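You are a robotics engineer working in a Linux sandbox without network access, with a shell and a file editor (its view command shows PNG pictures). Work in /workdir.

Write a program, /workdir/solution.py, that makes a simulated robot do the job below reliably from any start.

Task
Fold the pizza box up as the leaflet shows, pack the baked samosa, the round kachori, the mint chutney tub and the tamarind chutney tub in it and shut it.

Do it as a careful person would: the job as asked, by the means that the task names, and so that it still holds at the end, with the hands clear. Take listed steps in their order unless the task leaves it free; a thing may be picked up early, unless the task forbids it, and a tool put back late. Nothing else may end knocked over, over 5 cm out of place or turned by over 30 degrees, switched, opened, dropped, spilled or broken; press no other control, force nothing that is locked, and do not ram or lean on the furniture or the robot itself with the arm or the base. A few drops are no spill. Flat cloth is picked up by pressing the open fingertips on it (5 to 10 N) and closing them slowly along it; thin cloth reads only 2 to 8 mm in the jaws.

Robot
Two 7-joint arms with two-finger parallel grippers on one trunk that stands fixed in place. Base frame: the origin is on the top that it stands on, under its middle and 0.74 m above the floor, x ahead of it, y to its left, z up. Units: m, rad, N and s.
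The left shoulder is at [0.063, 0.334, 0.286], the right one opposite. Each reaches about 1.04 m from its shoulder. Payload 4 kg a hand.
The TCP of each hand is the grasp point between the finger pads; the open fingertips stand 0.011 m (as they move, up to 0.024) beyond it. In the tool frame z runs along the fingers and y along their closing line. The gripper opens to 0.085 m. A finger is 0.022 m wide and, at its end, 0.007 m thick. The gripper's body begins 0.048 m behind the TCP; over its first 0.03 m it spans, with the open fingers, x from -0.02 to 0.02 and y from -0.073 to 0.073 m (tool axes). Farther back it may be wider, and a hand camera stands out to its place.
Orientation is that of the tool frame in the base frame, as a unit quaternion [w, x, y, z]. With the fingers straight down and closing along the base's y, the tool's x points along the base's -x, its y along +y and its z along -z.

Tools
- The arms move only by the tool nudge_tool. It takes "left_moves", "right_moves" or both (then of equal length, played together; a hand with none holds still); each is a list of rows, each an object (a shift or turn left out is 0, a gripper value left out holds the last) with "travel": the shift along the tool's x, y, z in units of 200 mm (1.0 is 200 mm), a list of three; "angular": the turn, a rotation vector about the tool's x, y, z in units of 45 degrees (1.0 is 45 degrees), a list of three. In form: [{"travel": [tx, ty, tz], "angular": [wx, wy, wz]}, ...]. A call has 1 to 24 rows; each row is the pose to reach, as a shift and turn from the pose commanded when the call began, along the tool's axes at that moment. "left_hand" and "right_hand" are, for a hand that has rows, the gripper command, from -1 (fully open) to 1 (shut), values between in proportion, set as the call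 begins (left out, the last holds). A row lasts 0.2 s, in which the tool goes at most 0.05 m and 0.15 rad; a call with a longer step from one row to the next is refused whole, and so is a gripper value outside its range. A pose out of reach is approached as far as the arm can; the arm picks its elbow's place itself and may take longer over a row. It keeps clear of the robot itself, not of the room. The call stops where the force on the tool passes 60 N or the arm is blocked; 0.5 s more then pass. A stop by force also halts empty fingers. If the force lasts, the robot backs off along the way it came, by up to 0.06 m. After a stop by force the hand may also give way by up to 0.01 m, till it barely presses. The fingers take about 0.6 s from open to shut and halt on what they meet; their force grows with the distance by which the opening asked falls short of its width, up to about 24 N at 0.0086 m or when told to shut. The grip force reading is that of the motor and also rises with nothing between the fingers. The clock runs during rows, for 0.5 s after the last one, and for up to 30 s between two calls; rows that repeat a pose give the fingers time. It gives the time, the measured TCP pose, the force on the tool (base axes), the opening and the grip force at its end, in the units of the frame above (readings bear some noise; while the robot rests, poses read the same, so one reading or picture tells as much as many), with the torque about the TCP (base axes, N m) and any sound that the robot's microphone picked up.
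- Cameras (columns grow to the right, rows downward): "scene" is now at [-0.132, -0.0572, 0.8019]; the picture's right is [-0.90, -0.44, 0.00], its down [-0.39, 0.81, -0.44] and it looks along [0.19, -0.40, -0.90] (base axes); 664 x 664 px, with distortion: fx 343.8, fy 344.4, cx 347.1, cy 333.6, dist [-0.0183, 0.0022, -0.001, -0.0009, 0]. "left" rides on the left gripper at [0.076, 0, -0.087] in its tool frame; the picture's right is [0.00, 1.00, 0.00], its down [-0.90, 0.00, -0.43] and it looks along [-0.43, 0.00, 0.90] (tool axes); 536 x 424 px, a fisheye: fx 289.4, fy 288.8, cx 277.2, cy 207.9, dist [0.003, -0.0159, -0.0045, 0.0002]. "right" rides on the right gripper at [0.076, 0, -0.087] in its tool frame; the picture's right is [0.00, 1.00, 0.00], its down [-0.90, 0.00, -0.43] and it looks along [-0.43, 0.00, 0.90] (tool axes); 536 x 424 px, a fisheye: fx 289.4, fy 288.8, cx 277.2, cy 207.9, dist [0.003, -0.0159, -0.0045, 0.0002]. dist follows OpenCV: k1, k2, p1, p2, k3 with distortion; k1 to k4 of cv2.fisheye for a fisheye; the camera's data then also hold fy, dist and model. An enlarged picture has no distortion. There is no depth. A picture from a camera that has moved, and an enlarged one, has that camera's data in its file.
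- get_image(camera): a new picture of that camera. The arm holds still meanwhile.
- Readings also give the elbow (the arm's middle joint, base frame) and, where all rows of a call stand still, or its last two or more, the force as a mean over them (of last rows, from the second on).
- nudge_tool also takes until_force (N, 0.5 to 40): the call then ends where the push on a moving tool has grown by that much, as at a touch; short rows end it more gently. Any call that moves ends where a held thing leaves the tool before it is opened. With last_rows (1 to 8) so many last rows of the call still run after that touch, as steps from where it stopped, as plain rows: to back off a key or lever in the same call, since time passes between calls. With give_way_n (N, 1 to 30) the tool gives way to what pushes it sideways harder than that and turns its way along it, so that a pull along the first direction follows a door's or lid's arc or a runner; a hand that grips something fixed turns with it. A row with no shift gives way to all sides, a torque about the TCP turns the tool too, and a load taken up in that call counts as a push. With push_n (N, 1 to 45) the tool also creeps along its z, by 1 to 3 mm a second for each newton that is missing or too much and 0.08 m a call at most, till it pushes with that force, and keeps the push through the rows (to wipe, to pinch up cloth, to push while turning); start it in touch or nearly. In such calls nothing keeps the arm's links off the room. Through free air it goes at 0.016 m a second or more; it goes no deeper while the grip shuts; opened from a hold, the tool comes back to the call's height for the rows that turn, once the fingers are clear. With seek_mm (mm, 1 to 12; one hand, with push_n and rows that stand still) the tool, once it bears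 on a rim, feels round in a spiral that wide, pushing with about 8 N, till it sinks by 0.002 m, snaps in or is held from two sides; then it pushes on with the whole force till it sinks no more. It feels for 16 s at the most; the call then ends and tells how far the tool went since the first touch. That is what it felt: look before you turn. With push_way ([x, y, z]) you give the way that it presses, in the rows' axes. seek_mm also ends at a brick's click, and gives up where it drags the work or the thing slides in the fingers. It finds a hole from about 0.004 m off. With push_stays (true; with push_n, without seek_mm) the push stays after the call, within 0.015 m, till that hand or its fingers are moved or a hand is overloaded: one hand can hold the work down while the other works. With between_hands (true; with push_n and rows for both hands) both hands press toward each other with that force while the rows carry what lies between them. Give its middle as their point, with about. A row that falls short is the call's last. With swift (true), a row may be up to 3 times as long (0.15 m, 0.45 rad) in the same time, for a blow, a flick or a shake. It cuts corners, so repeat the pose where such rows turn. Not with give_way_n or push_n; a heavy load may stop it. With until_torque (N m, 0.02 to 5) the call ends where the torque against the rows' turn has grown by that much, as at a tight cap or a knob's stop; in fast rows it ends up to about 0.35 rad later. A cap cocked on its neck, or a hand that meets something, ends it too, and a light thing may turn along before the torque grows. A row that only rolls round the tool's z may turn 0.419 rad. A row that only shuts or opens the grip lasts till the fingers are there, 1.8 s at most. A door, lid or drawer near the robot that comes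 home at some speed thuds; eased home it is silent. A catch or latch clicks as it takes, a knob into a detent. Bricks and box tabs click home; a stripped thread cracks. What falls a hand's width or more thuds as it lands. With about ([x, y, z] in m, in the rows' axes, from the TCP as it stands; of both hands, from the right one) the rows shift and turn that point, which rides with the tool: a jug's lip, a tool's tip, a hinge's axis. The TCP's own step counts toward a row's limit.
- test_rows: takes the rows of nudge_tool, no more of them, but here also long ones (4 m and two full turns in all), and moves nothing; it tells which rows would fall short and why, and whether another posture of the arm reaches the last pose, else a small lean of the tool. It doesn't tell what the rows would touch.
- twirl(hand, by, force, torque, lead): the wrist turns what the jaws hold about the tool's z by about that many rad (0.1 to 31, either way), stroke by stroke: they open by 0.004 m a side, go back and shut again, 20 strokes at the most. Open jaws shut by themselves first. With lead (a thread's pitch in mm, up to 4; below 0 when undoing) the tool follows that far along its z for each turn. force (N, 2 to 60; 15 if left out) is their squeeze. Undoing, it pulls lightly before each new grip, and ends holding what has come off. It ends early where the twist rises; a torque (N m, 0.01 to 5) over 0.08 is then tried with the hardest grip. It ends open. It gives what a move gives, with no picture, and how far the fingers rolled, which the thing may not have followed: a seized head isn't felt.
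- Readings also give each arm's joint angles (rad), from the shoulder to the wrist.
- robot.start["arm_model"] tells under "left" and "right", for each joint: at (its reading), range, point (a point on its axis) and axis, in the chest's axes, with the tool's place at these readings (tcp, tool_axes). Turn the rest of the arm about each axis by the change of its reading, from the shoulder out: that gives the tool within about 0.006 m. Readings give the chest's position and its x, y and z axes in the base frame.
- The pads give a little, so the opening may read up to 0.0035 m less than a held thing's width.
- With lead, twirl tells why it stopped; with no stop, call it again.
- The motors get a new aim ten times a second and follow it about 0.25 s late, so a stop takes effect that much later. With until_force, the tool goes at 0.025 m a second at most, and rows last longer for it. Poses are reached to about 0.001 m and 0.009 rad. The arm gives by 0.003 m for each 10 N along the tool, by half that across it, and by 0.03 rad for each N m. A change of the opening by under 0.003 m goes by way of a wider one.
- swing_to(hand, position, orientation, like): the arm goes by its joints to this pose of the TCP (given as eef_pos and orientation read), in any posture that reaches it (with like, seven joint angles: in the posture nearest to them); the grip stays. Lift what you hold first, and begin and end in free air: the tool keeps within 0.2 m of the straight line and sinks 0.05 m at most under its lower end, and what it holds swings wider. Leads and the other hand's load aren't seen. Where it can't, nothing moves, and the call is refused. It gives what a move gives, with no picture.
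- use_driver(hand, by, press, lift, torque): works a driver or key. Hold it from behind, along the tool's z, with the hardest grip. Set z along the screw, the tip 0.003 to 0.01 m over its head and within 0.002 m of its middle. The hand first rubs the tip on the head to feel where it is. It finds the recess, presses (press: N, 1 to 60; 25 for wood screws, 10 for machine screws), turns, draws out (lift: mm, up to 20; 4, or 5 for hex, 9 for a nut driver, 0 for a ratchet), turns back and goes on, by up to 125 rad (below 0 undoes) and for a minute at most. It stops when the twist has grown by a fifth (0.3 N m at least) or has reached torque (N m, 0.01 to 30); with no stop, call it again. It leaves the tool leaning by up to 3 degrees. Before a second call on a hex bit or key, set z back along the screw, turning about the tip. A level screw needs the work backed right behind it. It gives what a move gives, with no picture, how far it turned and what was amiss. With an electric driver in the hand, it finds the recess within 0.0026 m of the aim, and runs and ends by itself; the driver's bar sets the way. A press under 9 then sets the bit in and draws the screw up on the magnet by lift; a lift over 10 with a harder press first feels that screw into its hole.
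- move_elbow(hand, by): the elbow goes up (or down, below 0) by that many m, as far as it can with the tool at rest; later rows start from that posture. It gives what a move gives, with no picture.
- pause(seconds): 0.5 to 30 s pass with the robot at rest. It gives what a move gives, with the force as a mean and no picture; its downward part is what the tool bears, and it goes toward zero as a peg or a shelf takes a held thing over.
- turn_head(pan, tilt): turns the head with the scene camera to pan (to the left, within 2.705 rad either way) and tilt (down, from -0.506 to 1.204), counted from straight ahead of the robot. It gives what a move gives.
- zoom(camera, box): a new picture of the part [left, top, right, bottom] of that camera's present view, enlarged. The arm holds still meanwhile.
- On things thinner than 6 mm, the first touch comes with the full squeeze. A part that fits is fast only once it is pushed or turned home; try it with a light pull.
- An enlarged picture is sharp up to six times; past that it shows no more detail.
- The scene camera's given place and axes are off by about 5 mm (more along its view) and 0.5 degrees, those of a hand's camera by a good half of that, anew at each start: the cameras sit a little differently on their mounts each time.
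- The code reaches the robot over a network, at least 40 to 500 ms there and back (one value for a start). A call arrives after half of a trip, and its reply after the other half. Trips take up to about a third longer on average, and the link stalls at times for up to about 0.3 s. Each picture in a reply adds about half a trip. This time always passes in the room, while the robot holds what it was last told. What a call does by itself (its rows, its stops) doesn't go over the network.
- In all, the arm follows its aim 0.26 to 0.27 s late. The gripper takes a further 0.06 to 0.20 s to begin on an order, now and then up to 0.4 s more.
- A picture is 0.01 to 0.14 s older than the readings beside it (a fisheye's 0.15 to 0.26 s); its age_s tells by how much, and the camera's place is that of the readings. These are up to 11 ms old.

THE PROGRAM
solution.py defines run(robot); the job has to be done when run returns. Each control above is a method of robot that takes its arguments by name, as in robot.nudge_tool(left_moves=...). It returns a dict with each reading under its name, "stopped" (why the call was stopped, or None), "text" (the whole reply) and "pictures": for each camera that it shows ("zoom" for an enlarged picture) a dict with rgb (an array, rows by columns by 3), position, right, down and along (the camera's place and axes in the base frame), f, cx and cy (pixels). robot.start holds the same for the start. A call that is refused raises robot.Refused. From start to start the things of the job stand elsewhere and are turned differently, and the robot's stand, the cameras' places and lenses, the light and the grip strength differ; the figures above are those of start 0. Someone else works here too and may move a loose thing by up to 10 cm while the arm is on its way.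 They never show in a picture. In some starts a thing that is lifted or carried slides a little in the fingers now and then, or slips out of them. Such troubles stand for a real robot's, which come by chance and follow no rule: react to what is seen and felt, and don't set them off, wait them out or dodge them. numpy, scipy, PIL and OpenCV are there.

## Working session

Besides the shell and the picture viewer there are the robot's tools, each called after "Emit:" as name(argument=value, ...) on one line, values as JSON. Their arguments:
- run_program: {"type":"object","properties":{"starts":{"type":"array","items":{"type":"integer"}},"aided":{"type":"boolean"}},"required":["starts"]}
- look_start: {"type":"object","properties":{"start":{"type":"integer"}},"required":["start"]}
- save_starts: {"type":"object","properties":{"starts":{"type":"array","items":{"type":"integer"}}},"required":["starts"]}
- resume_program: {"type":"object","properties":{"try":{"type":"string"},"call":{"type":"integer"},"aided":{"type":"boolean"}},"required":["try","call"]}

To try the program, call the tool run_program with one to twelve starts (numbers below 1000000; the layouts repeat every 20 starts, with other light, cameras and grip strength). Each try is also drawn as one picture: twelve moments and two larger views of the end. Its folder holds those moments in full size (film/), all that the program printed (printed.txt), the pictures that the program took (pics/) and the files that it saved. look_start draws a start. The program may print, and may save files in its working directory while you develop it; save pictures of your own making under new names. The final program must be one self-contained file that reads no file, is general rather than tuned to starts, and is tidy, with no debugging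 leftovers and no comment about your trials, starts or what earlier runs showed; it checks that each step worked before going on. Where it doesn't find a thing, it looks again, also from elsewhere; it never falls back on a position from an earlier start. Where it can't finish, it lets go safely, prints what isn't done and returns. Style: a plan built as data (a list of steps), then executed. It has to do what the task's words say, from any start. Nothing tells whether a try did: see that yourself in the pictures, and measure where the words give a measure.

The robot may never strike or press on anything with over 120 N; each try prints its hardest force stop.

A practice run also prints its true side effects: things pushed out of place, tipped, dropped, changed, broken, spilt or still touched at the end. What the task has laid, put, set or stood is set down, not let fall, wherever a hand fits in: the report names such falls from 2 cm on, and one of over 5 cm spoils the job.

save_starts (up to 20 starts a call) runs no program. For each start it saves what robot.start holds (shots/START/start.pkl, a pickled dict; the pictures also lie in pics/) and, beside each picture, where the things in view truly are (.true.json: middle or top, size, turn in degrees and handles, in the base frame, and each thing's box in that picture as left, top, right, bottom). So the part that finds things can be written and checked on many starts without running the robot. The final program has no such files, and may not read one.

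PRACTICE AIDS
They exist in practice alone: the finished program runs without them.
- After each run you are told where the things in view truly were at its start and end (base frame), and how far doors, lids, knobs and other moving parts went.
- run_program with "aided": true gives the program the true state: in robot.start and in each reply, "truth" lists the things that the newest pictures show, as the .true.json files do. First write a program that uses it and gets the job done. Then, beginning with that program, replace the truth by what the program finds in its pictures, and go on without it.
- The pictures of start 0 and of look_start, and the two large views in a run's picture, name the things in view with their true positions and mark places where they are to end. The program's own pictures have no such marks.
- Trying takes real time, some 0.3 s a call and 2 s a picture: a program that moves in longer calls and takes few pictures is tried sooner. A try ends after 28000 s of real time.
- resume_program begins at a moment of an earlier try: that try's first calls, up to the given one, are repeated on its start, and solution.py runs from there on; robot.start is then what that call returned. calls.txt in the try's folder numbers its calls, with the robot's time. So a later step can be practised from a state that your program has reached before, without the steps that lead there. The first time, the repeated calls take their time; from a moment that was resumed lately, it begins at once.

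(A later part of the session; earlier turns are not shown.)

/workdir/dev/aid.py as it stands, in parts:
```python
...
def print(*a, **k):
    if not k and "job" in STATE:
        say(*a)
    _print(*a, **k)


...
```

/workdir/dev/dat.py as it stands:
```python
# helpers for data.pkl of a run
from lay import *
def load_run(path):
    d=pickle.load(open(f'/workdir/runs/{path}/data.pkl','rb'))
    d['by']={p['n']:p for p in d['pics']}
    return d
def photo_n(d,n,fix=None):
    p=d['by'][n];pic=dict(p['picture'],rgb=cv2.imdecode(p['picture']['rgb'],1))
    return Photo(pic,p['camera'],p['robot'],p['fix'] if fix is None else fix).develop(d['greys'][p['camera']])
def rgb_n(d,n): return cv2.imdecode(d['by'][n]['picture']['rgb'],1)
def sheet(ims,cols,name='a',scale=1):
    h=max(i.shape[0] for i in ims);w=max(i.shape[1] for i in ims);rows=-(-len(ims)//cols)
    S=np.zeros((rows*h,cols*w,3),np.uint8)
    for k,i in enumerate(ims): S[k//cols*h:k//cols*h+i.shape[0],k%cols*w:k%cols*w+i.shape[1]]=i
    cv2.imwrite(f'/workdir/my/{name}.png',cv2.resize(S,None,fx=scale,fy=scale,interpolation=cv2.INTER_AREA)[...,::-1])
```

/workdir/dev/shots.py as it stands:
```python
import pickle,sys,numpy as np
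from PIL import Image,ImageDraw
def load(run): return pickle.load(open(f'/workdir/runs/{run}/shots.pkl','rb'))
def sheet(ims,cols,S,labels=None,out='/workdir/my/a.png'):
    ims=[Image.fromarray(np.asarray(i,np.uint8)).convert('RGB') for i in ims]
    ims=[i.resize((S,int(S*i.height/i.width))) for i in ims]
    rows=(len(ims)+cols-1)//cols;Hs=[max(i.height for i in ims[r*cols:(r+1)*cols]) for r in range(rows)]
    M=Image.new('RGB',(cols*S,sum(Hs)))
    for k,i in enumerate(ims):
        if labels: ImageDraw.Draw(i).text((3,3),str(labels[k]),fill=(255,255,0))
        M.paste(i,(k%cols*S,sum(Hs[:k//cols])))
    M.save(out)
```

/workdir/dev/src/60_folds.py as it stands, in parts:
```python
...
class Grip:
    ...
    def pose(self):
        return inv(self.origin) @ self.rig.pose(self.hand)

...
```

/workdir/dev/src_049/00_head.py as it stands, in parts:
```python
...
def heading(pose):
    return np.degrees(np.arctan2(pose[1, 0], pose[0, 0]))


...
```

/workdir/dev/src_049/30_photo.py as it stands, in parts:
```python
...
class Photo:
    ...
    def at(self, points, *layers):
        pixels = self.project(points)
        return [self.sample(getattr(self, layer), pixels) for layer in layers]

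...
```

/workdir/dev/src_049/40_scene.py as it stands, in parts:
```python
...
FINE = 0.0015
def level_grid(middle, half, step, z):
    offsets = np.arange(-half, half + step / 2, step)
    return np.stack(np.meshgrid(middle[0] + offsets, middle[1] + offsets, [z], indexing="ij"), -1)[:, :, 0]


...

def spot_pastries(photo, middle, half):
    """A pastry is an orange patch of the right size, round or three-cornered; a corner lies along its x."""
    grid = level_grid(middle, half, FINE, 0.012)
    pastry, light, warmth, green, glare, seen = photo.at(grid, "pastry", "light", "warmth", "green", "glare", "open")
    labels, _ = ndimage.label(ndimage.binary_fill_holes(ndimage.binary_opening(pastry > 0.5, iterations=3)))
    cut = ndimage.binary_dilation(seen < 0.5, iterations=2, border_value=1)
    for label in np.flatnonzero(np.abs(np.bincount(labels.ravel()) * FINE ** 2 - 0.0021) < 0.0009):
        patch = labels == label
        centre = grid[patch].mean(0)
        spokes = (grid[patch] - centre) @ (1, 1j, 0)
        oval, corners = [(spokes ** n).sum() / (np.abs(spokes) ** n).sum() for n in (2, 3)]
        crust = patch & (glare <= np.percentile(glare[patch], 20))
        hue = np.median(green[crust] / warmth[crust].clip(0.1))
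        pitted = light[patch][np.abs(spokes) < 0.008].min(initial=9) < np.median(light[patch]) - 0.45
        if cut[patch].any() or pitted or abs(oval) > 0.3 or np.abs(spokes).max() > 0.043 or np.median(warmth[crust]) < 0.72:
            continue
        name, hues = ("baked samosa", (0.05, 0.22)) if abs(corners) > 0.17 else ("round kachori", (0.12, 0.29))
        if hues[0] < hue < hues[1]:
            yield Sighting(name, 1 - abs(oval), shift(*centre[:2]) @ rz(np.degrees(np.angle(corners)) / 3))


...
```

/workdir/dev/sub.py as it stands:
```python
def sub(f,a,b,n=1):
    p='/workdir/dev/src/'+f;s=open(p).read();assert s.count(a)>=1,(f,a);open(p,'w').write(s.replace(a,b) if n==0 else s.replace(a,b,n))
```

```bash
cd /workdir/dev; cat src/80_job.py; grep -n "SETBACKS" src/*.py aid.py
```

```text
# ---------------------------------------------------------------- looking

@functools.cache
def views(turns=(0, 180)):
    """Ways to point a hand at the box, in the box's frame. The picture's long side should lie along the box."""
    def path(bearing, tilt, turn, skew):
        return [shift(y=0.06) @ rz(bearing) @ ry(tilt) @ rz(turn + skew - bearing) @ shift(z=0.3) @ DOWN]

    return Ways(path, [dict.fromkeys(range(0, 360, 45), 0), {12: 0, 24: 0.002, 36: 0.008, 48: 0.02},
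                       dict.fromkeys(turns, 0), {0: 0, 30: 0.003, -30: 0.003, 60: 0.01, -60: 0.01}])


class Observer:
    """Moves the hands through free air and keeps the scene up to date."""

    def __init__(self, robot):
        self.rig, self.scene = Rig(robot), Scene()
        self.planner = Planner(self.rig, self.scene)
        self.fixes, self.greys = {camera: np.zeros(6) for camera in HANDS + ("scene",)}, {}

    @property
    def box(self):
        return self.scene.box

    def travel(self, moves):
        rig = self.rig
        for hand, rows, width in moves:
            rig.go(hand, rows + rows[-1:] * 2, width, stride=0.05)
            rig.settle(hand)
            self.unwind(hand)
            lift = rig.arms[hand].elbow_up(rig.pose(hand)[None])[0][0] - rig.elbow(hand)
            if norm(lift) > 0.04 and not Arm.is_wound(rig.joints(hand)):
                rig.call("move_elbow", hand=hand, by=float(lift[2] + 0.01))

    def unwind(self, hand):
        rig, posture = self.rig, Arm.unwound(self.rig.joints(hand))
        if norm(posture - rig.joints(hand)) > 1 and rig.laden != hand and rig.aim[hand][2, 3] > 0.18 and self.planner.can_swing(hand, posture):
            rig.swing(hand, posture)

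    def reach(self, choices, width):
        """Bring a hand to the start of the best choice that there is a route to, and return that choice."""
        for choice in sorted(choices, key=lambda choice: -choice.score):
            for moves, _ in self.planner.approaches(self.planner.stances(), choice, width):
                self.travel(moves)
                return choice
        return None

    def stand_back(self, hand, keep_off=(), least_rows=0):
        """Take a hand to a view of the box, or else aside. Tells whether it has the view."""
        planner = self.planner
        for rise in (0.08, 0.12, 0):
            stances = planner.stances()
            view = next(planner.retreats(stances, hand, views(), self.box.pose, keep_off, least_rows), None)
            found = view or next(planner.retreats(stances, hand, rests(hand), keep_off=keep_off), None)
            higher = not found and rise and planner.route(stances, hand, [raised(stances[hand].pose, rise)], 0.0)
            self.travel((found or higher or [[]])[0])
            if not higher:
                return bool(view)

    def photo(self, camera):
        robot = np.concatenate([balls for hand in HANDS for balls in (self.rig.balls(hand), self.rig.arms[hand].stub)])
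        photo = Photo(self.rig.picture(camera), camera, robot, self.fixes[camera])
        return photo.develop(self.greys[camera]) if camera in self.greys else photo

    def sweep_head(self):
        for pan in sorted((-1.3, 0, 1.3), key=lambda pan: abs(pan - np.sign(self.rig.reading["head pan, tilt"][0]))):
            self.rig.call("turn_head", pan=pan, tilt=1.1)
            yield self.photo("scene")

    def sweep_hands(self, x, turn):
        for y in (0.12, 0.36, 0.6, 0.85):
            for hand in HANDS:
                ways = Ways(lambda flip: [shift(x, SIDE[hand] * y, HIGH) @ rz(turn + flip) @ DOWN], [{0: 0, 180: 0.05}])
                if self.reach(self.planner.rank(hand, ways), 0.0):
                    yield self.photo(hand)

    def develop(self, photos, counter):
        for camera in {photo.camera for photo in photos} - set(self.greys):
            self.greys[camera] = grey_of([photo for photo in photos if photo.camera == camera], counter)
        return [photo.develop(self.greys[photo.camera]) for photo in photos]

    def survey(self):
        """Find the counter, the flat box, the snacks and everything that is in the way."""
        scene, close = self.scene, []
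        for hand in HANDS:
            self.travel([Move(hand, [raised(self.rig.aim[hand], max(0, HIGH - self.rig.aim[hand][2, 3]))], 0.0)])
        wide = self.develop(list(self.sweep_head()), level_grid((0.15, 0), 0.25, CELL, 0))
        scene.find_counter(wide)
        for x, turn in ((0.33, 180), (0.3, 0), (0.55, 180)):
            close += self.develop(list(self.sweep_hands(x, turn)), GROUND[scene.bare])
            scene.snacks = spot_snacks(wide + close)
            missing = [name for name in SNACKS if name not in scene.snacks] + ["box"] * (not scene.find_blank(close))
            if not missing:
                return scene.carve(wide + close + list(self.sweep_head()))
        raise Failed("not in sight: " + ", ".join(missing))

    def calibrate(self):
        """Both hands look at the flat box from both sides, which tells how their cameras sit."""
        photos = []
        for hand in HANDS:
            for turn in (0, 180):
                if self.reach(self.planner.rank(hand, views((turn,)), self.box.pose), 0.0):
                    photos.append(self.photo(hand))
        self.scene.box = refine(photos, self.box, {}, calibrate=True) if photos else self.box

    def look(self, outcomes=({},)):
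        """Fit the box to what the hands see, from other places if need be, and note snacks that have moved."""
        for _ in range(3):
            photos = [self.photo(hand) for hand in HANDS]
            box = fit_box(photos, self.box, outcomes)
            if agreement(photos, box) > 0.5:
                self.scene.move_box(box)
                return self.scene.move_snacks(spot_snacks(photos))
            for hand in HANDS:
                self.stand_back(hand, least_rows=4)
        raise Failed("the box is not in sight")

    def look_for(self, name):
        """Look for a snack from above where it was, then all along the counter."""
        ways = Ways(lambda turn: [self.scene.snacks[name] @ shift(z=HIGH) @ rz(turn) @ DOWN], [TURNS])
        choice = self.reach([choice for hand in HANDS for choice in self.planner.rank(hand, ways)], 0.0)
        for photo in itertools.chain([self.photo(choice.hand)] if choice else [], self.sweep_hands(0.33, 180)):
            if name in self.scene.move_snacks(spot_snacks([photo]), lost=name):
                return
        raise Failed(f"the {name} is not in sight")


# ---------------------------------------------------------------- the job

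SETBACKS = 20                    # how many failed attempts the job puts up with


class Job(Observer):
    """Carries the plan out. Each action checks its own result and raises Failed if it went wrong."""

    def __init__(self, robot):
        super().__init__(robot)
        self.scheduler, self.todo = Scheduler(self.planner), list(PLAN)
        self.calibrated = self.forewarned = False

    def work(self):
        while self.todo:
            visits = self.scheduler.schedule(self.todo)
            try:
                while visits:
                    self.pay(visits)
                    visits.pop(0)
            except Failed as error:
                print("Setback:", error)
                self.scheduler.mishaps.append(Mishap(next(step for step in visits[0].steps if step.kind and step in self.todo), visits[0].pose))
                if len(self.scheduler.mishaps) > SETBACKS:
                    raise
                self.let_go()
                for hand in HANDS:
                    self.stand_back(hand)
                self.look()

    def pay(self, visits):
        """Make the first of the visits: clear its zone, slide the box there and do its steps."""
        zones, last = [visit.zone for visit in visits], visits[-1].pose
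        for name, pose in list(self.scene.snacks.items()):
            if gap_to(zones[0], pose[None, :3, 3])[0] < 0.045 and not self.scene.is_packed(name):
                self.put_aside(name, zones, last @ SLOTS[name])
        for pose in visits[0].legs:
            self.slide(pose)
        if not self.calibrated:
            self.calibrate()
            self.calibrated = True
        for step in visits[0].steps:
            self.fold(step) if step.kind else self.pack(step.name, zones)
            self.todo.remove(step)
            self.planner.failed.clear()

    def let_go(self):
        """Set down what a hand still carries, and lift the hands out of the work."""
        for hand in sorted(HANDS, key=lambda hand: abs(self.rig.force(hand)[2])):
            self.withdraw(hand)

    def withdraw(self, hand):
        rig = self.rig
        if rig.laden == hand:
            rig.move(hand, [raised(rig.aim[hand], GRASP - 0.003 - rig.aim[hand][2, 3])], until_force=4)
            rig.laden = None
        if rig.aim[hand][2, 3] < 0.13:
            if rig.squeezing(hand):
                rig.move(hand, [rig.aim[hand]], rig.opening(hand) + 0.02)
            rig.move(hand, [raised(rig.aim[hand], 0.14 - rig.aim[hand][2, 3])], stride=0.025)

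    def check_box(self, hand):
        """A last look from close by, in case the box was moved while the hand was on its way."""
        self.forewarned = not self.forewarned and has_moved(self.photo(hand), self.box, np.r_[self.scene.snack_balls(), TRUNK + (0, 0, 0, 0.02)])
        if self.forewarned:
            raise Failed("the box is not where it was")

    def slide(self, goal):
        """Slide the box to a pose. Under the fingertips it slips, so it takes more than one stroke."""
        rig, gain = self.rig, 1.3
        for _ in range(7):
            start, gripped = self.box.pose, bool(walls_up(self.box))
            miss = goal[:3, 3] - start[:3, 3]
            if (effort(start, goal) if gripped else norm(miss)) < 0.012:
                return
            stroke = unit(miss) * min(gain * norm(miss), 0.22)
            ways = slide_ways(self.box, goal if gripped else shift(*stroke) @ start)
            choice = self.reach([choice for hand in HANDS for choice in self.planner.rank(hand, ways, keep=6)], ways.width)
            if not choice:
                raise Failed("no hand can slide the box")
            self.check_box(choice.hand)
            hand, (_, *way, above) = choice.hand, choice.poses
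            if gripped:
                rig.go(hand, way[:1], stride=0.03)
                rig.go(hand, way[:1], 0.0)
                rig.go(hand, way[1:], stride=0.02)
                rig.go(hand, way[-1:], WALL_GRIP)
                rig.go(hand, [above])
                self.scene.move_box(Box(goal, self.box.angles))
            else:
                rig.go(hand, [raised(way[0], z) for z in (0.01, -0.005, -0.005)], stride=0.025)
                rig.go(hand, [raised(pose, -0.005) for pose in way[1:]], stride=0.012)
                rig.go(hand, [raised(way[-1], 0.004), above])
                self.scene.move_box(self.box.moved(shift(*stroke / gain)))
            self.stand_back(hand)
            self.look()
            if gripped and effort(self.box.pose, goal) > max(0.7 * effort(start, goal), 0.03):
                break
            gain = np.clip(norm(stroke) / (norm(self.box.pose[:3, 3] - start[:3, 3]) + 1e-3), 1.1, 1.8)
        raise Failed("the box did not slide into place")

    def team_up(self, fold):
        """Choices for the working and the holding hand, and the moves that bring each to its start."""
        planner, resting = Planner(self.rig, self.scene, self.planner.failed), self.box
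        for _, worker, holder in itertools.islice(iter(lambda: planner.pair(fold, resting.pose), None), 14):
            for to_hold, stances in itertools.islice(planner.approaches(planner.stances(), holder, 0.0), 2):
                self.scene.box = fold.held.moved(resting.pose)
                found = planner.route(stances, worker.hand, worker.poses, 0.0)
                self.scene.box = resting
                if found:
                    return worker, holder, to_hold, found[0]
                planner.frown_on(worker)
            planner.frown_on(holder)
        raise Failed(f"the hands have no room to fold the {fold.name}")

    def fold(self, step):
        fold, resting = step.kind(step.name, self.box.angles), self.box
        work, hold, to_hold, to_work = self.team_up(fold)
        worker, holder = Grip(self.rig, work, resting.pose), Grip(self.rig, hold, resting.pose)
        self.travel(to_hold)
        self.check_box(holder.hand)
        self.scene.box, in_view = fold.held.moved(resting.pose), False
        try:
            fold.take_hold(holder)
            self.travel(to_work)
            fold.tighten(holder)
            fold.make(worker, holder)
            self.scene.box = self.box.folded(fold.outcomes[0])
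            in_view = self.stand_back(worker.hand, hold.balls)
        except Failed as error:
            print("Setback:", error)
            self.withdraw(worker.hand)
        self.scene.box = resting.folded(fold.outcomes[0])
        holder.leave()
        for hand in [holder.hand] + [worker.hand] * (not in_view):
            self.stand_back(hand)
        self.scene.box = resting
        self.look(fold.outcomes)
        if not fold.is_made(self.box.angles):
            self.planner.frown_on(work, hold)
            remedy = fold.remedy(self.box.angles)
            self.todo = [other for other in PLAN if other in self.todo or (remedy and other.kind is remedy)]
            raise Failed(f"the {step.name} did not stay folded")
        self.scene.box = self.box.folded(fold.fixed)

    def pack(self, name, zones):
        """Put a snack in its slot, by way of a spot on the counter if no hand reaches both."""
        slot = self.box.pose @ SLOTS[name]
        if not self.scene.is_packed(name):
            if not self.plan_transfer(name, slot):
                self.put_aside(name, zones, slot)
            self.transfer(name, slot)

    def put_aside(self, name, zones, slot):
        spot = next((spot for spot in self.scheduler.free_spots(name, zones, slot)[:6] if self.plan_transfer(name, spot)), None)
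        if spot is None:
            raise Failed(f"there is no free spot for the {name}")
        self.transfer(name, spot)

    def plan_transfer(self, name, goal):
        """The pick and the put for taking a snack to the goal, and the moves that lead to each; or None."""
        planner, transfers = self.planner, self.scheduler.transfers(name, self.scene.snacks[name], goal)
        for hand in dict.fromkeys(pick.hand for _, pick, _ in transfers):
            for _, pick, put in [transfer for transfer in transfers if transfer[1].hand == hand][:40:8]:
                for fetch, stances in itertools.islice(planner.approaches(planner.stances(), pick, OPEN), 2):
                    for carry, _ in planner.approaches(stances, put, LOOSE, LOAD):
                        return pick, put, fetch, carry
        return None

    def transfer(self, name, goal):
        """Pick a snack up and set it down on the goal."""
        rig, scene, sought = self.rig, self.scene, False
        for _ in range(4):
            known, planned = scene.snacks[name], self.plan_transfer(name, goal)
            if not planned:
                raise Failed(f"no hand can move the {name}")
            pick, put, fetch, carry = planned
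            self.travel(fetch)
            if name not in scene.move_snacks(spot_snacks([self.photo(pick.hand)], known[:3, 3], 0.16)) and not sought:
                self.look_for(name)
                sought = True
                continue
            seen = scene.snacks[name]
            turn = wrap(3 * (heading(seen) - heading(known))) / 3 * (name == "baked samosa")
            if effort(known, shift(*seen[:3, 3]) @ rz(heading(known) + turn / 3)) < 0.02:
                break
        else:
            raise Failed(f"the {name} is not where it was seen")
        hand, grasp = pick.hand, shift(*seen[:3, 3]) @ rz(turn) @ shift(*-known[:3, 3]) @ pick.poses[1]
        rig.go(hand, [raised(grasp, 0.035)], stride=0.03)
        if rig.touch(hand, grasp, 12):
            self.scheduler.snags.append(grasp[:3, 1])
            raise Failed(f"the fingers met something beside the {name}")
        self.scheduler.snags.clear()
        rig.go(hand, [grasp], 0.0)
        self.check_grip(hand, name)
        rig.laden = hand
        try:
            rig.go(hand, [raised(grasp, HOVER)], stride=0.03)
            self.check_grip(hand, name)
            self.travel(next(self.planner.approaches(self.planner.stances(), put, LOOSE, LOAD), [carry])[0])
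            rig.go(hand, [raised(put.poses[1], 0.015)], stride=0.025)
            self.check_grip(hand, name)
        except Failed:
            scene.snacks[name] = shift(*rig.pose(hand)[:2, 3])
            rig.laden = hand if rig.opening(hand) > 0.02 else None
            raise
        rig.touch(hand, raised(put.poses[1], -0.002), 3)
        rig.laden, scene.snacks[name] = None, goal
        rig.go(hand, [rig.aim[hand]], rig.opening(hand) + 0.014)
        rig.go(hand, put.poses[2:], stride=0.03)
        scene.move_snacks(spot_snacks([self.photo(hand)], goal[:3, 3], 0.1))
        if effort(goal, shift(*scene.snacks[name][:3, 3]) @ rz(heading(goal))) > 0.03:
            raise Failed(f"the {name} is not where it was set down")

    def check_grip(self, hand, name):
        if not 0.035 < self.rig.opening(hand) < 0.062:
            raise Failed(f"the {name} is not in the jaws")


def run(robot):
    job = Job(robot)
    try:
        job.survey()
        job.work()
        print("The box is folded, packed and shut.")
    except (Failed, robot.Refused) as error:
        job.let_go()
        print(f"Stopped: {error}. Not done:", ", ".join(("fold the " if step.kind else "pack the ") + step.name for step in job.todo))
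src/80_job.py:132:SETBACKS = 20                    # how many failed attempts the job puts up with
src/80_job.py:153:                if len(self.scheduler.mishaps) > SETBACKS:
```

```bash
cd /workdir/dev; cat > /tmp/v.py <<'EOF'
from dat import *
d=load_run('050_start179')
print([(p['n'],p['camera']) for p in d['pics']][-70:])
print(d['pics'][-1].keys())
ns=[p['n'] for p in d['pics']][-12:]
sheet([rgb_n(d,n) for n in ns],4,scale=0.7)
EOF
./py.sh /tmp/v.py; cat py.sh; head -20 lay.py
```

```text
[(252, 'left'), (253, 'left'), (254, 'right'), (255, 'right'), (256, 'right'), (257, 'left'), (258, 'right'), (259, 'right'), (260, 'right'), (261, 'right'), (262, 'left'), (263, 'right'), (264, 'left'), (265, 'left'), (266, 'right'), (267, 'right'), (268, 'right'), (269, 'left'), (270, 'right'), (271, 'right'), (272, 'right'), (273, 'right'), (274, 'left'), (275, 'right'), (276, 'left'), (277, 'left'), (278, 'right'), (279, 'right'), (280, 'right'), (281, 'left'), (282, 'right'), (283, 'right'), (284, 'right'), (285, 'right'), (286, 'left'), (287, 'right'), (288, 'left'), (289, 'left'), (290, 'right'), (291, 'right'), (292, 'right'), (293, 'left'), (294, 'right'), (295, 'right'), (296, 'right'), (297, 'right'), (298, 'left'), (299, 'right'), (300, 'left'), (301, 'left'), (302, 'right'), (303, 'right'), (304, 'right'), (305, 'left'), (306, 'right'), (307, 'right'), (308, 'right'), (309, 'right'), (310, 'left'), (311, 'right'), (312, 'left'), (313, 'left'), (314, 'right'), (315, 'right'), (316, 'right'), (317, 'left'), (318, 'right'), (319, 'right'), (320, 'right'), (321, 'right')]
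dict_keys(['picture', 'camera', 'robot', 'fix', 'truth', 'n'])
#!/bin/bash
cd /workdir/dev; OMP_NUM_THREADS=1 PYTHONPATH=/workdir/dev:$PYTHONPATH python3 "$@"
# offline layouts: carved maps + true start poses
import sys,glob,pickle,time,json;sys.path.insert(0,'/workdir/dev')
import numpy as np
np.set_printoptions(precision=3,suppress=True,linewidth=220)
from shots import sheet
for f in sorted(glob.glob('/workdir/dev/src/[0-9]*.py')): exec(compile(open(f).read(),f,'exec'))
SC=pickle.load(open('/workdir/my/scenes.pkl','rb'))
LIKE={4:2,7:2,13:2,8:1,10:1,12:17,15:1,9:0,16:14,19:6}
class R: pass
def truth_of(st):
    return {t['name']:t for f in glob.glob(f'/workdir/shots/{st}/pics/*.true.json') for t in json.load(open(f))['things']}
def layout(st):
    d=dict(SC[LIKE.get(st,st)]);sc=Scene();sc.__dict__.update(d);sc.box=Box(d['box']);sc.snacks=dict(d['snacks'])
    H=sc.heights.copy()
    if st in LIKE:
        T=truth_of(st);b=T['pizza box'];sc.box=Box(shift(*b['centre'][:2])@rz(b['yaw']))
        for n in SNACKS:
            if n in T: sc.snacks[n]=shift(*T[n]['centre'][:2])@rz(T[n].get('yaw',0))
            else: print('no truth for',n,st)
        H[sc.box.distance(GROUND)<0.02]=0
```

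```bash
cd /workdir/dev; cat > /tmp/v.py <<'EOF'
from dat import *
d=load_run('050_start179')
ns=[p['n'] for p in d['pics']][-14:]
mid=np.array([0.6,-0.39,0])
ims=[]
for n in ns:
    ph=photo_n(d,n)
    grid = level_grid(mid, 0.12, FINE, 0.012)
    pastry,rgb,seen=ph.at(grid,'pastry','rgb','open')
    if seen.mean()<0.3: continue
    m=ndimage.binary_fill_holes(ndimage.binary_opening(pastry > 0.5, iterations=3))
    dt=ndimage.distance_transform_edt(m)*FINE
    print(n,m.sum()*FINE**2,dt.max())
    ims+= [np.uint8(rgb),np.uint8(np.dstack([np.clip(dt/0.028,0,1)*255]*3))]
sheet(ims,6,scale=1.5)
EOF
./py.sh /tmp/v.py; ls ../runs | tail -40; ls ../runs/050_start179
```

```text
308 0.0018675 0.014230249470757707
309 0.00800325 0.02704163456597992
310 0.00525375 0.02753633962602873
311 0.004464 0.0221472345903501
313 0.00182025 0.01812456896039186
314 0.00252675 0.0105
315 0.004806 0.027901612856607413
316 0.0042345 0.02683281572999748
318 0.00163125 0.015660459763365827
321 0.00539775 0.02704163456597992
043_start128
043_start130
043_start131
043_start134
044_start122
045_start120
045_start121
045_start123
045_start126
045_start128
045_start130
045_start131
045_start134
045_start137
045_start138
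046_start126
047_start126
048_start126
049_start145
049_start146
049_start148
049_start149
049_start152
049_start153
049_start154
049_start155
049_start156
049_start158
050_start126
050_start128
050_start134
050_start138
050_start149
050_start152
050_start153
050_start154
050_start160
050_start167
050_start171
050_start179
calls.txt
data.pkl
film
film.png
log.txt
pics
printed.txt
solution.py
story.txt
```

View /workdir/my/a.png

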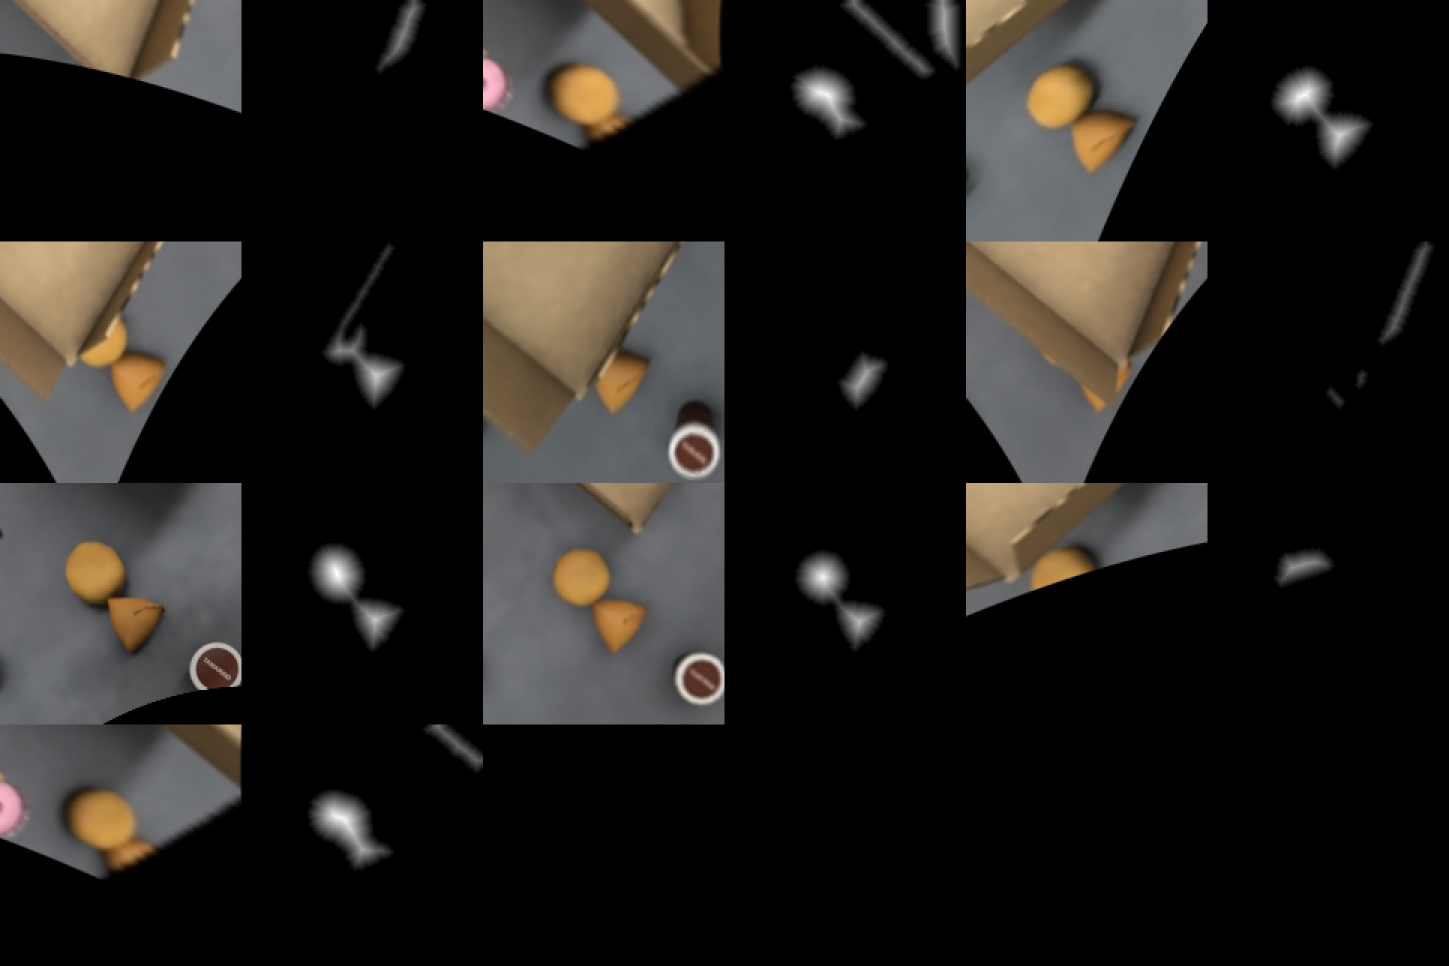

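```bash
cd /workdir/dev; cp -r src src_050; cat > /tmp/ed.py <<'EOF'
from sub import sub
sub('40_scene.py', '''def spot_pastries(photo, middle, half):''', '''def patches(mask):
    """Number the patches of a mask. One as large as two touching pastries is cut between their thick middles."""
    labels, count = ndimage.label(mask)
    twins = mask & (np.abs(np.bincount(labels.ravel()) * FINE ** 2 - 0.0045) < 0.0015)[labels]
    cores, _ = ndimage.label(ndimage.distance_transform_edt(twins, FINE) > 0.016)
    nearest = ndimage.distance_transform_edt(cores == 0, return_distances=False, return_indices=True)
    return np.where(twins, count + 1 + cores[tuple(nearest)], labels)


def spot_pastries(photo, middle, half):''')
sub('40_scene.py', '''    labels, _ = ndimage.label(ndimage.binary_fill_holes(ndimage.binary_opening(pastry > 0.5, iterations=3)))
''', '''    labels = patches(ndimage.binary_fill_holes(ndimage.binary_opening(pastry > 0.5, iterations=3)))
''')
sub('80_job.py', 'SETBACKS = 20 ', 'SETBACKS = 25 ')
EOF
PYTHONPATH=. python3 /tmp/ed.py; nproc
cat > /tmp/v.py <<'EOF'
from dat import *
import multiprocessing as mp, lay
def job(run):
    d=load_run(run); out=[]; new_p=lay.patches
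    pics=d['pics'] if '179' not in run else d['pics'][:100]+d['pics'][-16:]
    for p in pics[:130]:
        try: ph=photo_n(d,p['n'])
        except Exception as e: continue
        eye=ph.mount[:3,3]; w=eye+ph.mount[:3,2]*eye[2]*0.7
        lay.patches=new_p
        new=list(lay.spot_pastries(ph,w,0.33))
        if not new: continue
        lay.patches=lambda m: ndimage.label(m)[0]
        old=list(lay.spot_pastries(ph,w,0.33))
        if len(new)!=len(old):
            for s in new:
                if any(norm(o.pose-s.pose)<1e-6 for o in old): continue
                T=p['truth']
                t=[x for x in (T.values() if isinstance(T,dict) else T) if isinstance(x,dict) and x.get('name')==s.name]
                out.append((run,p['n'],p['camera'],s.name,round(s.quality,2),s.pose[:2,3].round(3),round(heading(s.pose)),[(np.round(x['centre'],3),x.get('yaw')) for x in t]))
    lay.patches=new_p
    return out
runs=['050_start%d'%s for s in (179,126,128,134,138,149,152,153,154,160,167,171)]
with mp.Pool(6) as P:
    for o in P.imap(job,runs):
        for l in o: print(*l)
EOF
time timeout 150 ./py.sh /tmp/v.py
```

```text
2
050_start179 22 left round kachori 0.87 [ 0.572 -0.414] 50 [(array([ 0.574, -0.414,  0.014]), -23.0)]
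050_start179 27 left round kachori 0.89 [ 0.571 -0.414] 48 [(array([ 0.574, -0.414,  0.014]), -23.0)]
050_start179 29 right round kachori 0.83 [ 0.572 -0.413] -16 [(array([ 0.574, -0.414,  0.014]), -23.0)]
050_start179 30 right round kachori 0.95 [ 0.577 -0.415] 37 [(array([ 0.574, -0.414,  0.014]), -23.0)]
050_start179 32 left round kachori 0.83 [ 0.576 -0.414] 53 [(array([ 0.574, -0.414,  0.014]), -23.0)]
050_start179 33 right round kachori 0.78 [ 0.575 -0.411] -50 [(array([ 0.574, -0.414,  0.014]), -23.0)]
050_start179 36 right round kachori 0.81 [ 0.575 -0.411] -18 [(array([ 0.574, -0.414,  0.014]), -23.0)]
050_start179 39 right round kachori 0.83 [ 0.575 -0.411] -40 [(array([ 0.574, -0.414,  0.014]), -23.0)]
050_start179 45 right round kachori 0.89 [ 0.574 -0.412] 49 [(array([ 0.574, -0.414,  0.014]), -23.0)]
050_start179 45 right baked samosa 0.86 [ 0.615 -0.374] -6 [(array([ 0.617, -0.371,  0.013]), 22.0)]
050_start179 48 right round kachori 0.87 [ 0.573 -0.412] -14 [(array([ 0.574, -0.414,  0.014]), -23.0)]
050_start179 49 right round kachori 0.86 [ 0.574 -0.411] -17 [(array([ 0.574, -0.414,  0.014]), -23.0)]
050_start179 52 right round kachori 0.86 [ 0.574 -0.411] 27 [(array([ 0.574, -0.414,  0.014]), -23.0)]
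050_start179 52 right baked samosa 0.83 [ 0.618 -0.372] -1 [(array([ 0.617, -0.371,  0.013]), 22.0)]
050_start179 55 right round kachori 0.87 [ 0.574 -0.411] -12 [(array([ 0.574, -0.414,  0.014]), -23.0)]
050_start179 55 right baked samosa 0.88 [ 0.618 -0.372] -2 [(array([ 0.617, -0.371,  0.013]), 22.0)]
050_start179 56 left round kachori 0.84 [ 0.576 -0.414] 60 [(array([ 0.574, -0.414,  0.014]), -23.0)]
050_start179 59 left round kachori 0.85 [ 0.576 -0.414] 47 [(array([ 0.574, -0.414,  0.014]), -23.0)]
050_start179 75 right baked samosa 0.95 [ 0.616 -0.374] -6 [(array([ 0.617, -0.371,  0.013]), 22.0)]
050_start179 77 left round kachori 0.94 [ 0.52  -0.558] -1 [(array([ 0.574, -0.414,  0.014]), -23.0)]
050_start179 77 left round kachori 0.97 [ 0.574 -0.413] 37 [(array([ 0.574, -0.414,  0.014]), -23.0)]
050_start179 77 left baked samosa 0.86 [ 0.614 -0.376] -7 [(array([ 0.617, -0.371,  0.013]), 22.0)]
050_start179 78 right round kachori 0.79 [ 0.575 -0.41 ] -58 [(array([ 0.574, -0.414,  0.014]), -23.0)]
050_start179 78 right baked samosa 0.92 [ 0.618 -0.373] -1 [(array([ 0.617, -0.371,  0.013]), 22.0)]
050_start179 80 left round kachori 0.97 [ 0.575 -0.414] 36 [(array([ 0.574, -0.414,  0.014]), -23.0)]
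050_start179 80 left baked samosa 0.89 [ 0.616 -0.377] -8 [(array([ 0.617, -0.371,  0.013]), 22.0)]
050_start179 83 left round kachori 0.96 [ 0.575 -0.414] 49 [(array([ 0.574, -0.414,  0.014]), -23.0)]
050_start179 83 left baked samosa 0.88 [ 0.616 -0.377] -8 [(array([ 0.617, -0.371,  0.013]), 22.0)]
050_start179 100 right round kachori 0.95 [ 0.574 -0.413] 30 [(array([ 0.574, -0.414,  0.014]), -23.0)]
050_start179 100 right baked samosa 0.97 [ 0.617 -0.377] -7 [(array([ 0.617, -0.371,  0.013]), 22.0)]
050_start179 316 right round kachori 0.97 [ 0.574 -0.412] 32 [(array([ 0.574, -0.414,  0.014]), -23.0)]
050_start179 316 right baked samosa 0.98 [ 0.618 -0.376] -8 [(array([ 0.617, -0.371,  0.013]), 22.0)]
050_start160 109 right baked samosa 0.82 [0.188 0.121] 28 [(array([ 0.353, -0.326,  0.016]), -18.0)]
real	0m38.851s
user	1m10.994s
sys	0m4.798s
```

```bash
cd /workdir/dev; cat src/70_schedule.py
```

```text
# ---------------------------------------------------------------- moving things about

SLANTS = {0: 0, 15: 0.002, -15: 0.002, 30: 0.006, -30: 0.006}
WALL_GRIP = 0.04                 # opening with which the jaws come down over a wall
GRASP, HOVER = 0.027, 0.09       # height of the TCP at a snack, and how far above that a snack is carried
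LOOSE, LOAD = 0.066, 0.03        # opening that frees a snack, and how far a snack hangs below the TCP


@functools.cache
def fingertip(turn, tilt):
    return shift(y=0.06, z=CARD) @ presser(turn, tilt)


@functools.cache
def wall_grip(side, lean, flip):
    return shift(side * 0.093, 0, 0.022) @ rx(lean) @ shift(z=tip_length(0)) @ rz(90 * flip) @ DOWN


def walls_up(box):
    return {side: 0 for side, name in ((1, "right side"), (-1, "left side")) if box.angles[name] > 70}


def effort(start, goal):
    return norm(goal[:2, 3] - start[:2, 3]) + 0.002 * abs(wrap(heading(goal) - heading(start)))


def track(start, goal, count):
    """The poses of a thing that slides straight from start to goal."""
    turn, travel = wrap(heading(goal) - heading(start)), goal[:3, 3] - start[:3, 3]
    return np.array([shift(*start[:3, 3] + s * travel) @ rz(heading(start) + s * turn) for s in np.linspace(0, 1, count)])


def slide_ways(box, goal):
    """Ways to slide the box: by a wall in the jaws or, while it is flat, under the fingertips."""
    stops = np.array([raised(box.pose, 0.08), *track(box.pose, goal, 5), raised(goal, 0.08)])
    if walls_up(box):
        return Ways(lambda *style: stops @ wall_grip(*style), [walls_up(box), LEANS, FLIPS], WALL_GRIP)
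    return Ways(lambda *style: stops @ fingertip(*style), [TURNS, SLANTS])


def jaw_ways(spot, turns, width, box):
    """Ways for the jaws to come down on a spot and go up again."""
    def path(turn, tilt):
        return [spot @ shift(z=GRASP + z) @ turns[turn] @ ry(tilt) @ DOWN for z in (HOVER, 0, HOVER)]

    ways = Ways(path, [dict.fromkeys(range(len(turns)), 0), {tilt: 3 * cost for tilt, cost in SLANTS.items()}], width)
    return ways.avoiding([box], ["floor"], slack=0.008)


ROUND_GRASPS = [rz(turn) for turn in range(0, 360, 45)]
CORNER_GRASPS = [rz(corner) @ shift(0.004) @ rz(turn) for corner in (0, 120, 240) for turn in (90, -90)]


# ---------------------------------------------------------------- the plan

Step = namedtuple("Step", "stage kind name")
PLAN = [                         # the steps of one stage may come in any order; those without a kind pack a snack
    Step(1, Side, "left side"), Step(1, Side, "right side"),
    Step(2, Ear, "left front ear"), Step(2, Ear, "right front ear"),
    Step(2, Ear, "left back ear"), Step(2, Ear, "right back ear"),
    Step(3, Front, "front wall"),
    Step(4, FirmEar, "left back ear"), Step(4, FirmEar, "right back ear"),
    Step(5, Lid, "back wall"),
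    Step(6, Wing, "left wing"), Step(6, Wing, "right wing"), Step(6, LidFlap, "flap"),
    Step(7, None, "baked samosa"), Step(8, None, "round kachori"),
    Step(9, None, "mint chutney tub"), Step(10, None, "tamarind chutney tub"),
    Step(11, Shut, "lid"),
]
SLOTS = {name: shift(0.036 * x, 0.036 * y, CARD) for name, (x, y) in zip(SNACKS, ((-1, 1), (1, -1), (1, 1), (-1, -1)))}

Visit = namedtuple("Visit", "merit legs pose steps zone")
Mishap = namedtuple("Mishap", "step pose")


def gap_to(zone, places):
    """How far places on the counter are from a zone of discs (x, y, radius)."""
    return (cdist(places[..., :2], zone[:, :2]) - zone[:, 2]).min(1)


def footprint(points):
    return np.c_[points[:, :2], np.full(len(points), 0.02)]


class Scheduler:
    """Works out where the box has to lie for each step. It leaves the snacks out of account: they can be moved."""

    def __init__(self, planner):
        self.planner, self.scene, self.mishaps, self.snags = planner, planner.scene, [], []
        self.columns = np.array([TRUNK[0, :2]] + [arm.shoulder[:2] for arm in planner.rig.arms.values()])
        wanted = {step: step.kind(step.name, {}).outcomes[0] for step in PLAN if step.kind}
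        self.folds = {step: step.kind(step.name, [item for other in wanted for item in wanted[other].items()
                                                  if other != step and other.stage <= step.stage]) for step in wanted}
        self.puts = [jaw_ways(slot, ROUND_GRASPS[1::2], LOOSE, self.folds[PLAN[-1]].box) for slot in SLOTS.values()]

    def clearance(self, points, poses):
        """How far the box's points are, at each pose, from the clutter, the robot's columns and from toppling off.

        Card that lies flat passes under the columns. A flat lid whose crease passes the counter's edge droops and catches there.
        """
        placed = points @ poses[:, :3, :3].swapaxes(1, 2) + poses[:, None, :3, 3]
        columns = norm(placed[:, points[:, 2] > 0.008, None, :2] - self.columns, axis=-1).min(1, initial=1) - 0.055
        footing = np.minimum(self.scene.inland(poses[:, :3, 3]) - 0.04, self.scene.inland(placed.mean(1)) - 0.03)
        if points[points[:, 1] > 0.2, 2].min(initial=1) < 0.004:
            footing = np.minimum(footing, self.scene.inland(poses[:, :3, 3] + 0.148 * poses[:, :3, 1]) + 0.012)
        return np.c_[self.scene.clutter(placed).min(1), columns, footing]

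    def can_slide(self, box, goal):
        gap = self.clearance(box.shape(), track(box.pose, goal, int(effort(box.pose, goal) / 0.015) + 2))
        if (gap < np.minimum(0.008, gap[0] - 0.003)).any():
            return False
        ways = slide_ways(box, goal)
        return any(choice.score > 0.02 for hand in HANDS for choice in self.planner.rank(hand, ways, skip=SNACKS, keep=1))

    def places(self, box):
        """Places that the box can be slid to, the nearest first, as (effort, poses on the way). Flat, it is not turned."""
        dice = np.random.default_rng(len(self.mishaps))
        count, turn = (2000, 120) if walls_up(box) else (6000, 0)
        scatter = dice.normal(size=(count, 3)) * dice.uniform(0.05, 1, (count, 1)) * (0.3, 0.5, turn)
        poses = np.array([shift(x, y) @ box.pose @ rz(turn) for x, y, turn in scatter])
        poses = np.concatenate([part[self.clearance(box.shape(), part).min(1) > 0.012] for part in np.array_split(poses, 10)])
        _, spread = np.unique(np.round(np.c_[poses[:, :2, 3] / 0.025, poses[:, :2, 0] * 5]), axis=0, return_index=True)
        tree = [(0.0, [box.pose])]
        yield tree[0]
        for pose in sorted(poses[spread], key=lambda pose: effort(box.pose, pose)):
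            links = sorted((spent + 0.15 + effort(way[-1], pose), effort(way[-1], pose), i) for i, (spent, way) in enumerate(tree))
            for spent, _, i in links[:3] + sorted(links[3:], key=lambda link: link[1])[:2]:
                if self.can_slide(Box(tree[i][1][-1], box.angles), pose):
                    tree.append((spent, tree[i][1] + [pose]))
                    yield tree[-1]
                    break

    def prospect(self, step, pose):
        """How well a step can be done with the box at this pose, and the zone that has to be free of snacks for it."""
        fold = self.folds[step]
        pair = self.clearance(fold.bulk, pose[None]).min() > 0.004 and self.planner.pair(fold, pose, SNACKS)
        if not pair:
            return -1, None
        score, worker, holder = pair
        for ways in self.puts * (step.kind is Shut):
            score = min(score, 3 * max([put.score for hand in HANDS for put in self.planner.rank(hand, ways, pose, SNACKS)], default=-1))
        balls = np.r_[worker.balls.reshape(-1, 4), holder.balls.reshape(-1, 4)]
        zone = np.r_[footprint(place(pose, fold.bulk)), balls[balls[:, 2] - balls[:, 3] < 0.05][:, [0, 1, 3]]]
        return score - 0.025 * sum(mishap.step == step and effort(mishap.pose, pose) < 0.05 for mishap in self.mishaps), zone

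    def visit(self, box, spent, way, todo, least):
        """What can be done after the box has been slid this way: as many of the next steps as score enough."""
        steps, scores, zones = [], [], []
        for _, stage in itertools.groupby(todo, key=lambda step: step.stage):
            stage = list(stage)
            for step in stage:
                score, zone = self.prospect(step, way[-1])
                if score > least:
                    steps, scores, zones = steps + [step], scores + [score], zones + [zone]
            if not set(stage) <= set(steps):
                break
        if not steps:
            return None
        zones += [footprint(place(pose, box.shape())) for leg in zip(way, way[1:])
                  for pose in track(*leg, int(effort(*leg) / 0.04) + 2)]
        zone = np.concatenate(zones)
        snacks = np.array([pose[:2, 3] for pose in self.scene.snacks.values()])
        merit = (len(steps) + 10 * np.mean(scores) + 10 * min(scores) - spent * (2 if walls_up(box) else 4)
                 - 0.3 * (gap_to(zone, snacks) < 0.045).sum() - (gap_to(zone, self.columns) < 0.035).sum())
        return Visit(merit, way[1:], way[-1], steps, zone)

    def schedule(self, todo):
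        """The visits that get these steps done. The snacks are packed where the box is going to be shut."""
        box, visits, folds = self.scene.box, [], [step for step in todo if step.kind]
        while folds:
            for least in (0.055, 0.0):
                found = filter(None, (self.visit(box, spent, way, folds, least) for spent, way in self.places(box)))
                visit = max(itertools.islice(found, 25), key=lambda visit: visit.merit, default=None)
                if visit:
                    break
            else:
                if visits:
                    return visits
                raise Failed(f"there is no place where the hands can work on the {folds[0].name}")
            box = Box(visit.pose, box.angles)
            for step in visit.steps:
                box = box.folded(self.folds[step].outcomes[0])
            folds = [step for step in folds if step not in visit.steps]
            visits.append(visit._replace(steps=[step for step in todo if step in visit.steps or not (step.kind or folds)]))
        return visits

    def transfers(self, name, start, goal):
        """(score, pick, put) for the ways to take a snack from start to goal, the best first.

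        Picks count for less if their jaws close along a line on which the fingers have snagged.
        """
        grasps = CORNER_GRASPS if name == "baked samosa" else ROUND_GRASPS
        ends = jaw_ways(start, grasps, OPEN, self.scene.box), jaw_ways(goal, ROUND_GRASPS, LOOSE, self.scene.box)
        found = []
        for hand in HANDS:
            picks, puts = [self.planner.rank(hand, ways, skip=[name], keep=40) for ways in ends]
            for pick in picks:
                score = pick.score - 0.05 * sum(abs(snag @ pick.poses[1][:3, 1]) > 0.8 for snag in self.snags)
                found += [(score + put.score - 0.01 * effort(pick.poses[0], put.poses[0]), pick, put)
                          for put in puts if pick.style[1] == put.style[1]]
        return sorted(found, key=lambda transfer: -transfer[0])

    def free_spots(self, name, zones, slot):
        """Spots to put a snack aside on, the best first: outside as many zones as may be, and within reach of its slot."""
        scene, start = self.scene, self.scene.snacks[name]
        spots = GROUND[::3, ::3].reshape(-1, 3)
        spots = spots[(scene.inland(spots) > 0.05) & (scene.distance(spots + (0, 0, 0.02), [name]) > 0.06)
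                      & (cdist(spots[:, :2], self.columns).min(1) > 0.11) & (spots[:, 0] > 0.03)
                      & (norm(spots - start[:3, 3], axis=1) < 1.3)
                      & (gap_to(np.r_[zones[0], footprint(scene.box.points())], spots) > 0.06)]
        costs = (norm(spots - start[:3, 3], axis=1) + norm(spots - slot[:3, 3], axis=1)
                 + sum(0.5 * (gap_to(zone, spots) < 0.06) for zone in zones))
        found, relays = [], 0
        for i in np.argsort(costs):
            there = all(norm(spots[i] - spots[j]) > 0.05 for _, j in found) and self.transfers(name, start, shift(*spots[i]))
            if there:
                onward = self.transfers(name, shift(*spots[i]), slot)
                found.append((10 * there[0][0] + (10 * onward[0][0] if onward else -2) - costs[i], i))
                relays += bool(onward)
            if relays == 8 or len(found) == 30:
                break
        return [shift(*spots[i]) for _, i in sorted(found, reverse=True)]
```

```bash
cd /workdir/dev; cat > /tmp/ed.py <<'EOF'
from sub import sub
sub('40_scene.py', '''    return np.where(twins, count + 1 + cores[tuple(nearest)], labels)
''', '''    return labels + (count + 1) * cores[tuple(nearest)] * twins
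''')
sub('40_scene.py', '''def patches(mask):''', '''def pastry_patches(mask):''')
sub('40_scene.py', '''    labels = patches(ndimage''', '''    labels = pastry_patches(ndimage''')
EOF
PYTHONPATH=. python3 /tmp/ed.py; sed -i 's/lay\.patches/lay.pastry_patches/g; s/for s in (179,.*)\]/for s in (179,160,152,167)]/; s/Pool(6)/Pool(2)/' /tmp/v.py
timeout 100 ./py.sh /tmp/v.py | awk '{print $1,$2,$3,$4,$5,$6,$7,$8,$9,$10}' | tail -45
cd /workdir; dev/x.sh; wc -l solution.py; grep -n "print(\|open(\|pickle\|truth\|aid\|start [0-9]\|trial\b.*#\|# .*\(run\|tried\|trial\)" solution.py; python3 -m pyflakes solution.py 2>&1 | head
```

```text
050_start179 22 left round kachori 0.87 [ 0.572 -0.414] 50
050_start179 27 left round kachori 0.89 [ 0.571 -0.414] 48
050_start179 29 right round kachori 0.83 [ 0.572 -0.413] -16
050_start179 30 right round kachori 0.95 [ 0.577 -0.415] 37
050_start179 32 left round kachori 0.83 [ 0.576 -0.414] 53
050_start179 33 right round kachori 0.78 [ 0.575 -0.411] -50
050_start179 36 right round kachori 0.81 [ 0.575 -0.411] -18
050_start179 38 left round kachori 0.85 [ 0.575 -0.414] 33
050_start179 39 right round kachori 0.83 [ 0.575 -0.411] -40
050_start179 41 left round kachori 0.85 [ 0.576 -0.414] 44
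050_start179 44 left round kachori 0.86 [ 0.576 -0.414] 48
050_start179 45 right round kachori 0.89 [ 0.574 -0.412] 49
050_start179 45 right baked samosa 0.86 [ 0.615 -0.374] -6
050_start179 47 left round kachori 0.83 [ 0.576 -0.415] 53
050_start179 48 right round kachori 0.87 [ 0.573 -0.412] -14
050_start179 49 right round kachori 0.86 [ 0.574 -0.411] -17
050_start179 50 left round kachori 0.84 [ 0.576 -0.414] 51
050_start179 52 right round kachori 0.86 [ 0.574 -0.411] 27
050_start179 52 right baked samosa 0.83 [ 0.618 -0.372] -1
050_start179 53 left round kachori 0.83 [ 0.576 -0.415] 48
050_start179 55 right round kachori 0.87 [ 0.574 -0.411] -12
050_start179 55 right baked samosa 0.88 [ 0.618 -0.372] -2
050_start179 56 left round kachori 0.84 [ 0.576 -0.414] 60
050_start179 59 left round kachori 0.85 [ 0.576 -0.414] 47
050_start179 75 right round kachori 0.85 [ 0.574 -0.411] 42
050_start179 75 right baked samosa 0.95 [ 0.616 -0.374] -6
050_start179 77 left round kachori 0.94 [ 0.52 -0.558] -1
050_start179 77 left round kachori 0.97 [ 0.574 -0.413] 37
050_start179 77 left baked samosa 0.86 [ 0.614 -0.376] -7
050_start179 78 right round kachori 0.79 [ 0.575 -0.41 ]
050_start179 78 right baked samosa 0.92 [ 0.618 -0.373] -1
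050_start179 80 left round kachori 0.97 [ 0.575 -0.414] 36
050_start179 80 left baked samosa 0.89 [ 0.616 -0.377] -8
050_start179 83 left round kachori 0.96 [ 0.575 -0.414] 49
050_start179 83 left baked samosa 0.88 [ 0.616 -0.377] -8
050_start179 100 right round kachori 0.95 [ 0.574 -0.413] 30
050_start179 100 right baked samosa 0.97 [ 0.617 -0.377] -7
050_start179 316 right round kachori 0.97 [ 0.574 -0.412] 32
050_start179 316 right baked samosa 0.98 [ 0.618 -0.376] -8
050_start160 109 right baked samosa 0.82 [0.188 0.121] 28 [(array([
2151 solution.py
946:        """The best of the ways, laid out from an origin, that this hand can reach with room to spare.
1652:def footprint(points):
1714:        zone = np.r_[footprint(place(pose, fold.bulk)), balls[balls[:, 2] - balls[:, 3] < 0.05][:, [0, 1, 3]]]
1730:        zones += [footprint(place(pose, box.shape())) for leg in zip(way, way[1:])
1781:                      & (gap_to(np.r_[zones[0], footprint(scene.box.points())], spots) > 0.06)]
1944:                print("Setback:", error)
2053:            print("Setback:", error)
2148:        print("The box is folded, packed and shut.")
2151:        print(f"Stopped: {error}. Not done:", ", ".join(("fold the " if step.kind else "pack the ") + step.name for step in job.todo))
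python3.13: No module named pyflakes
```

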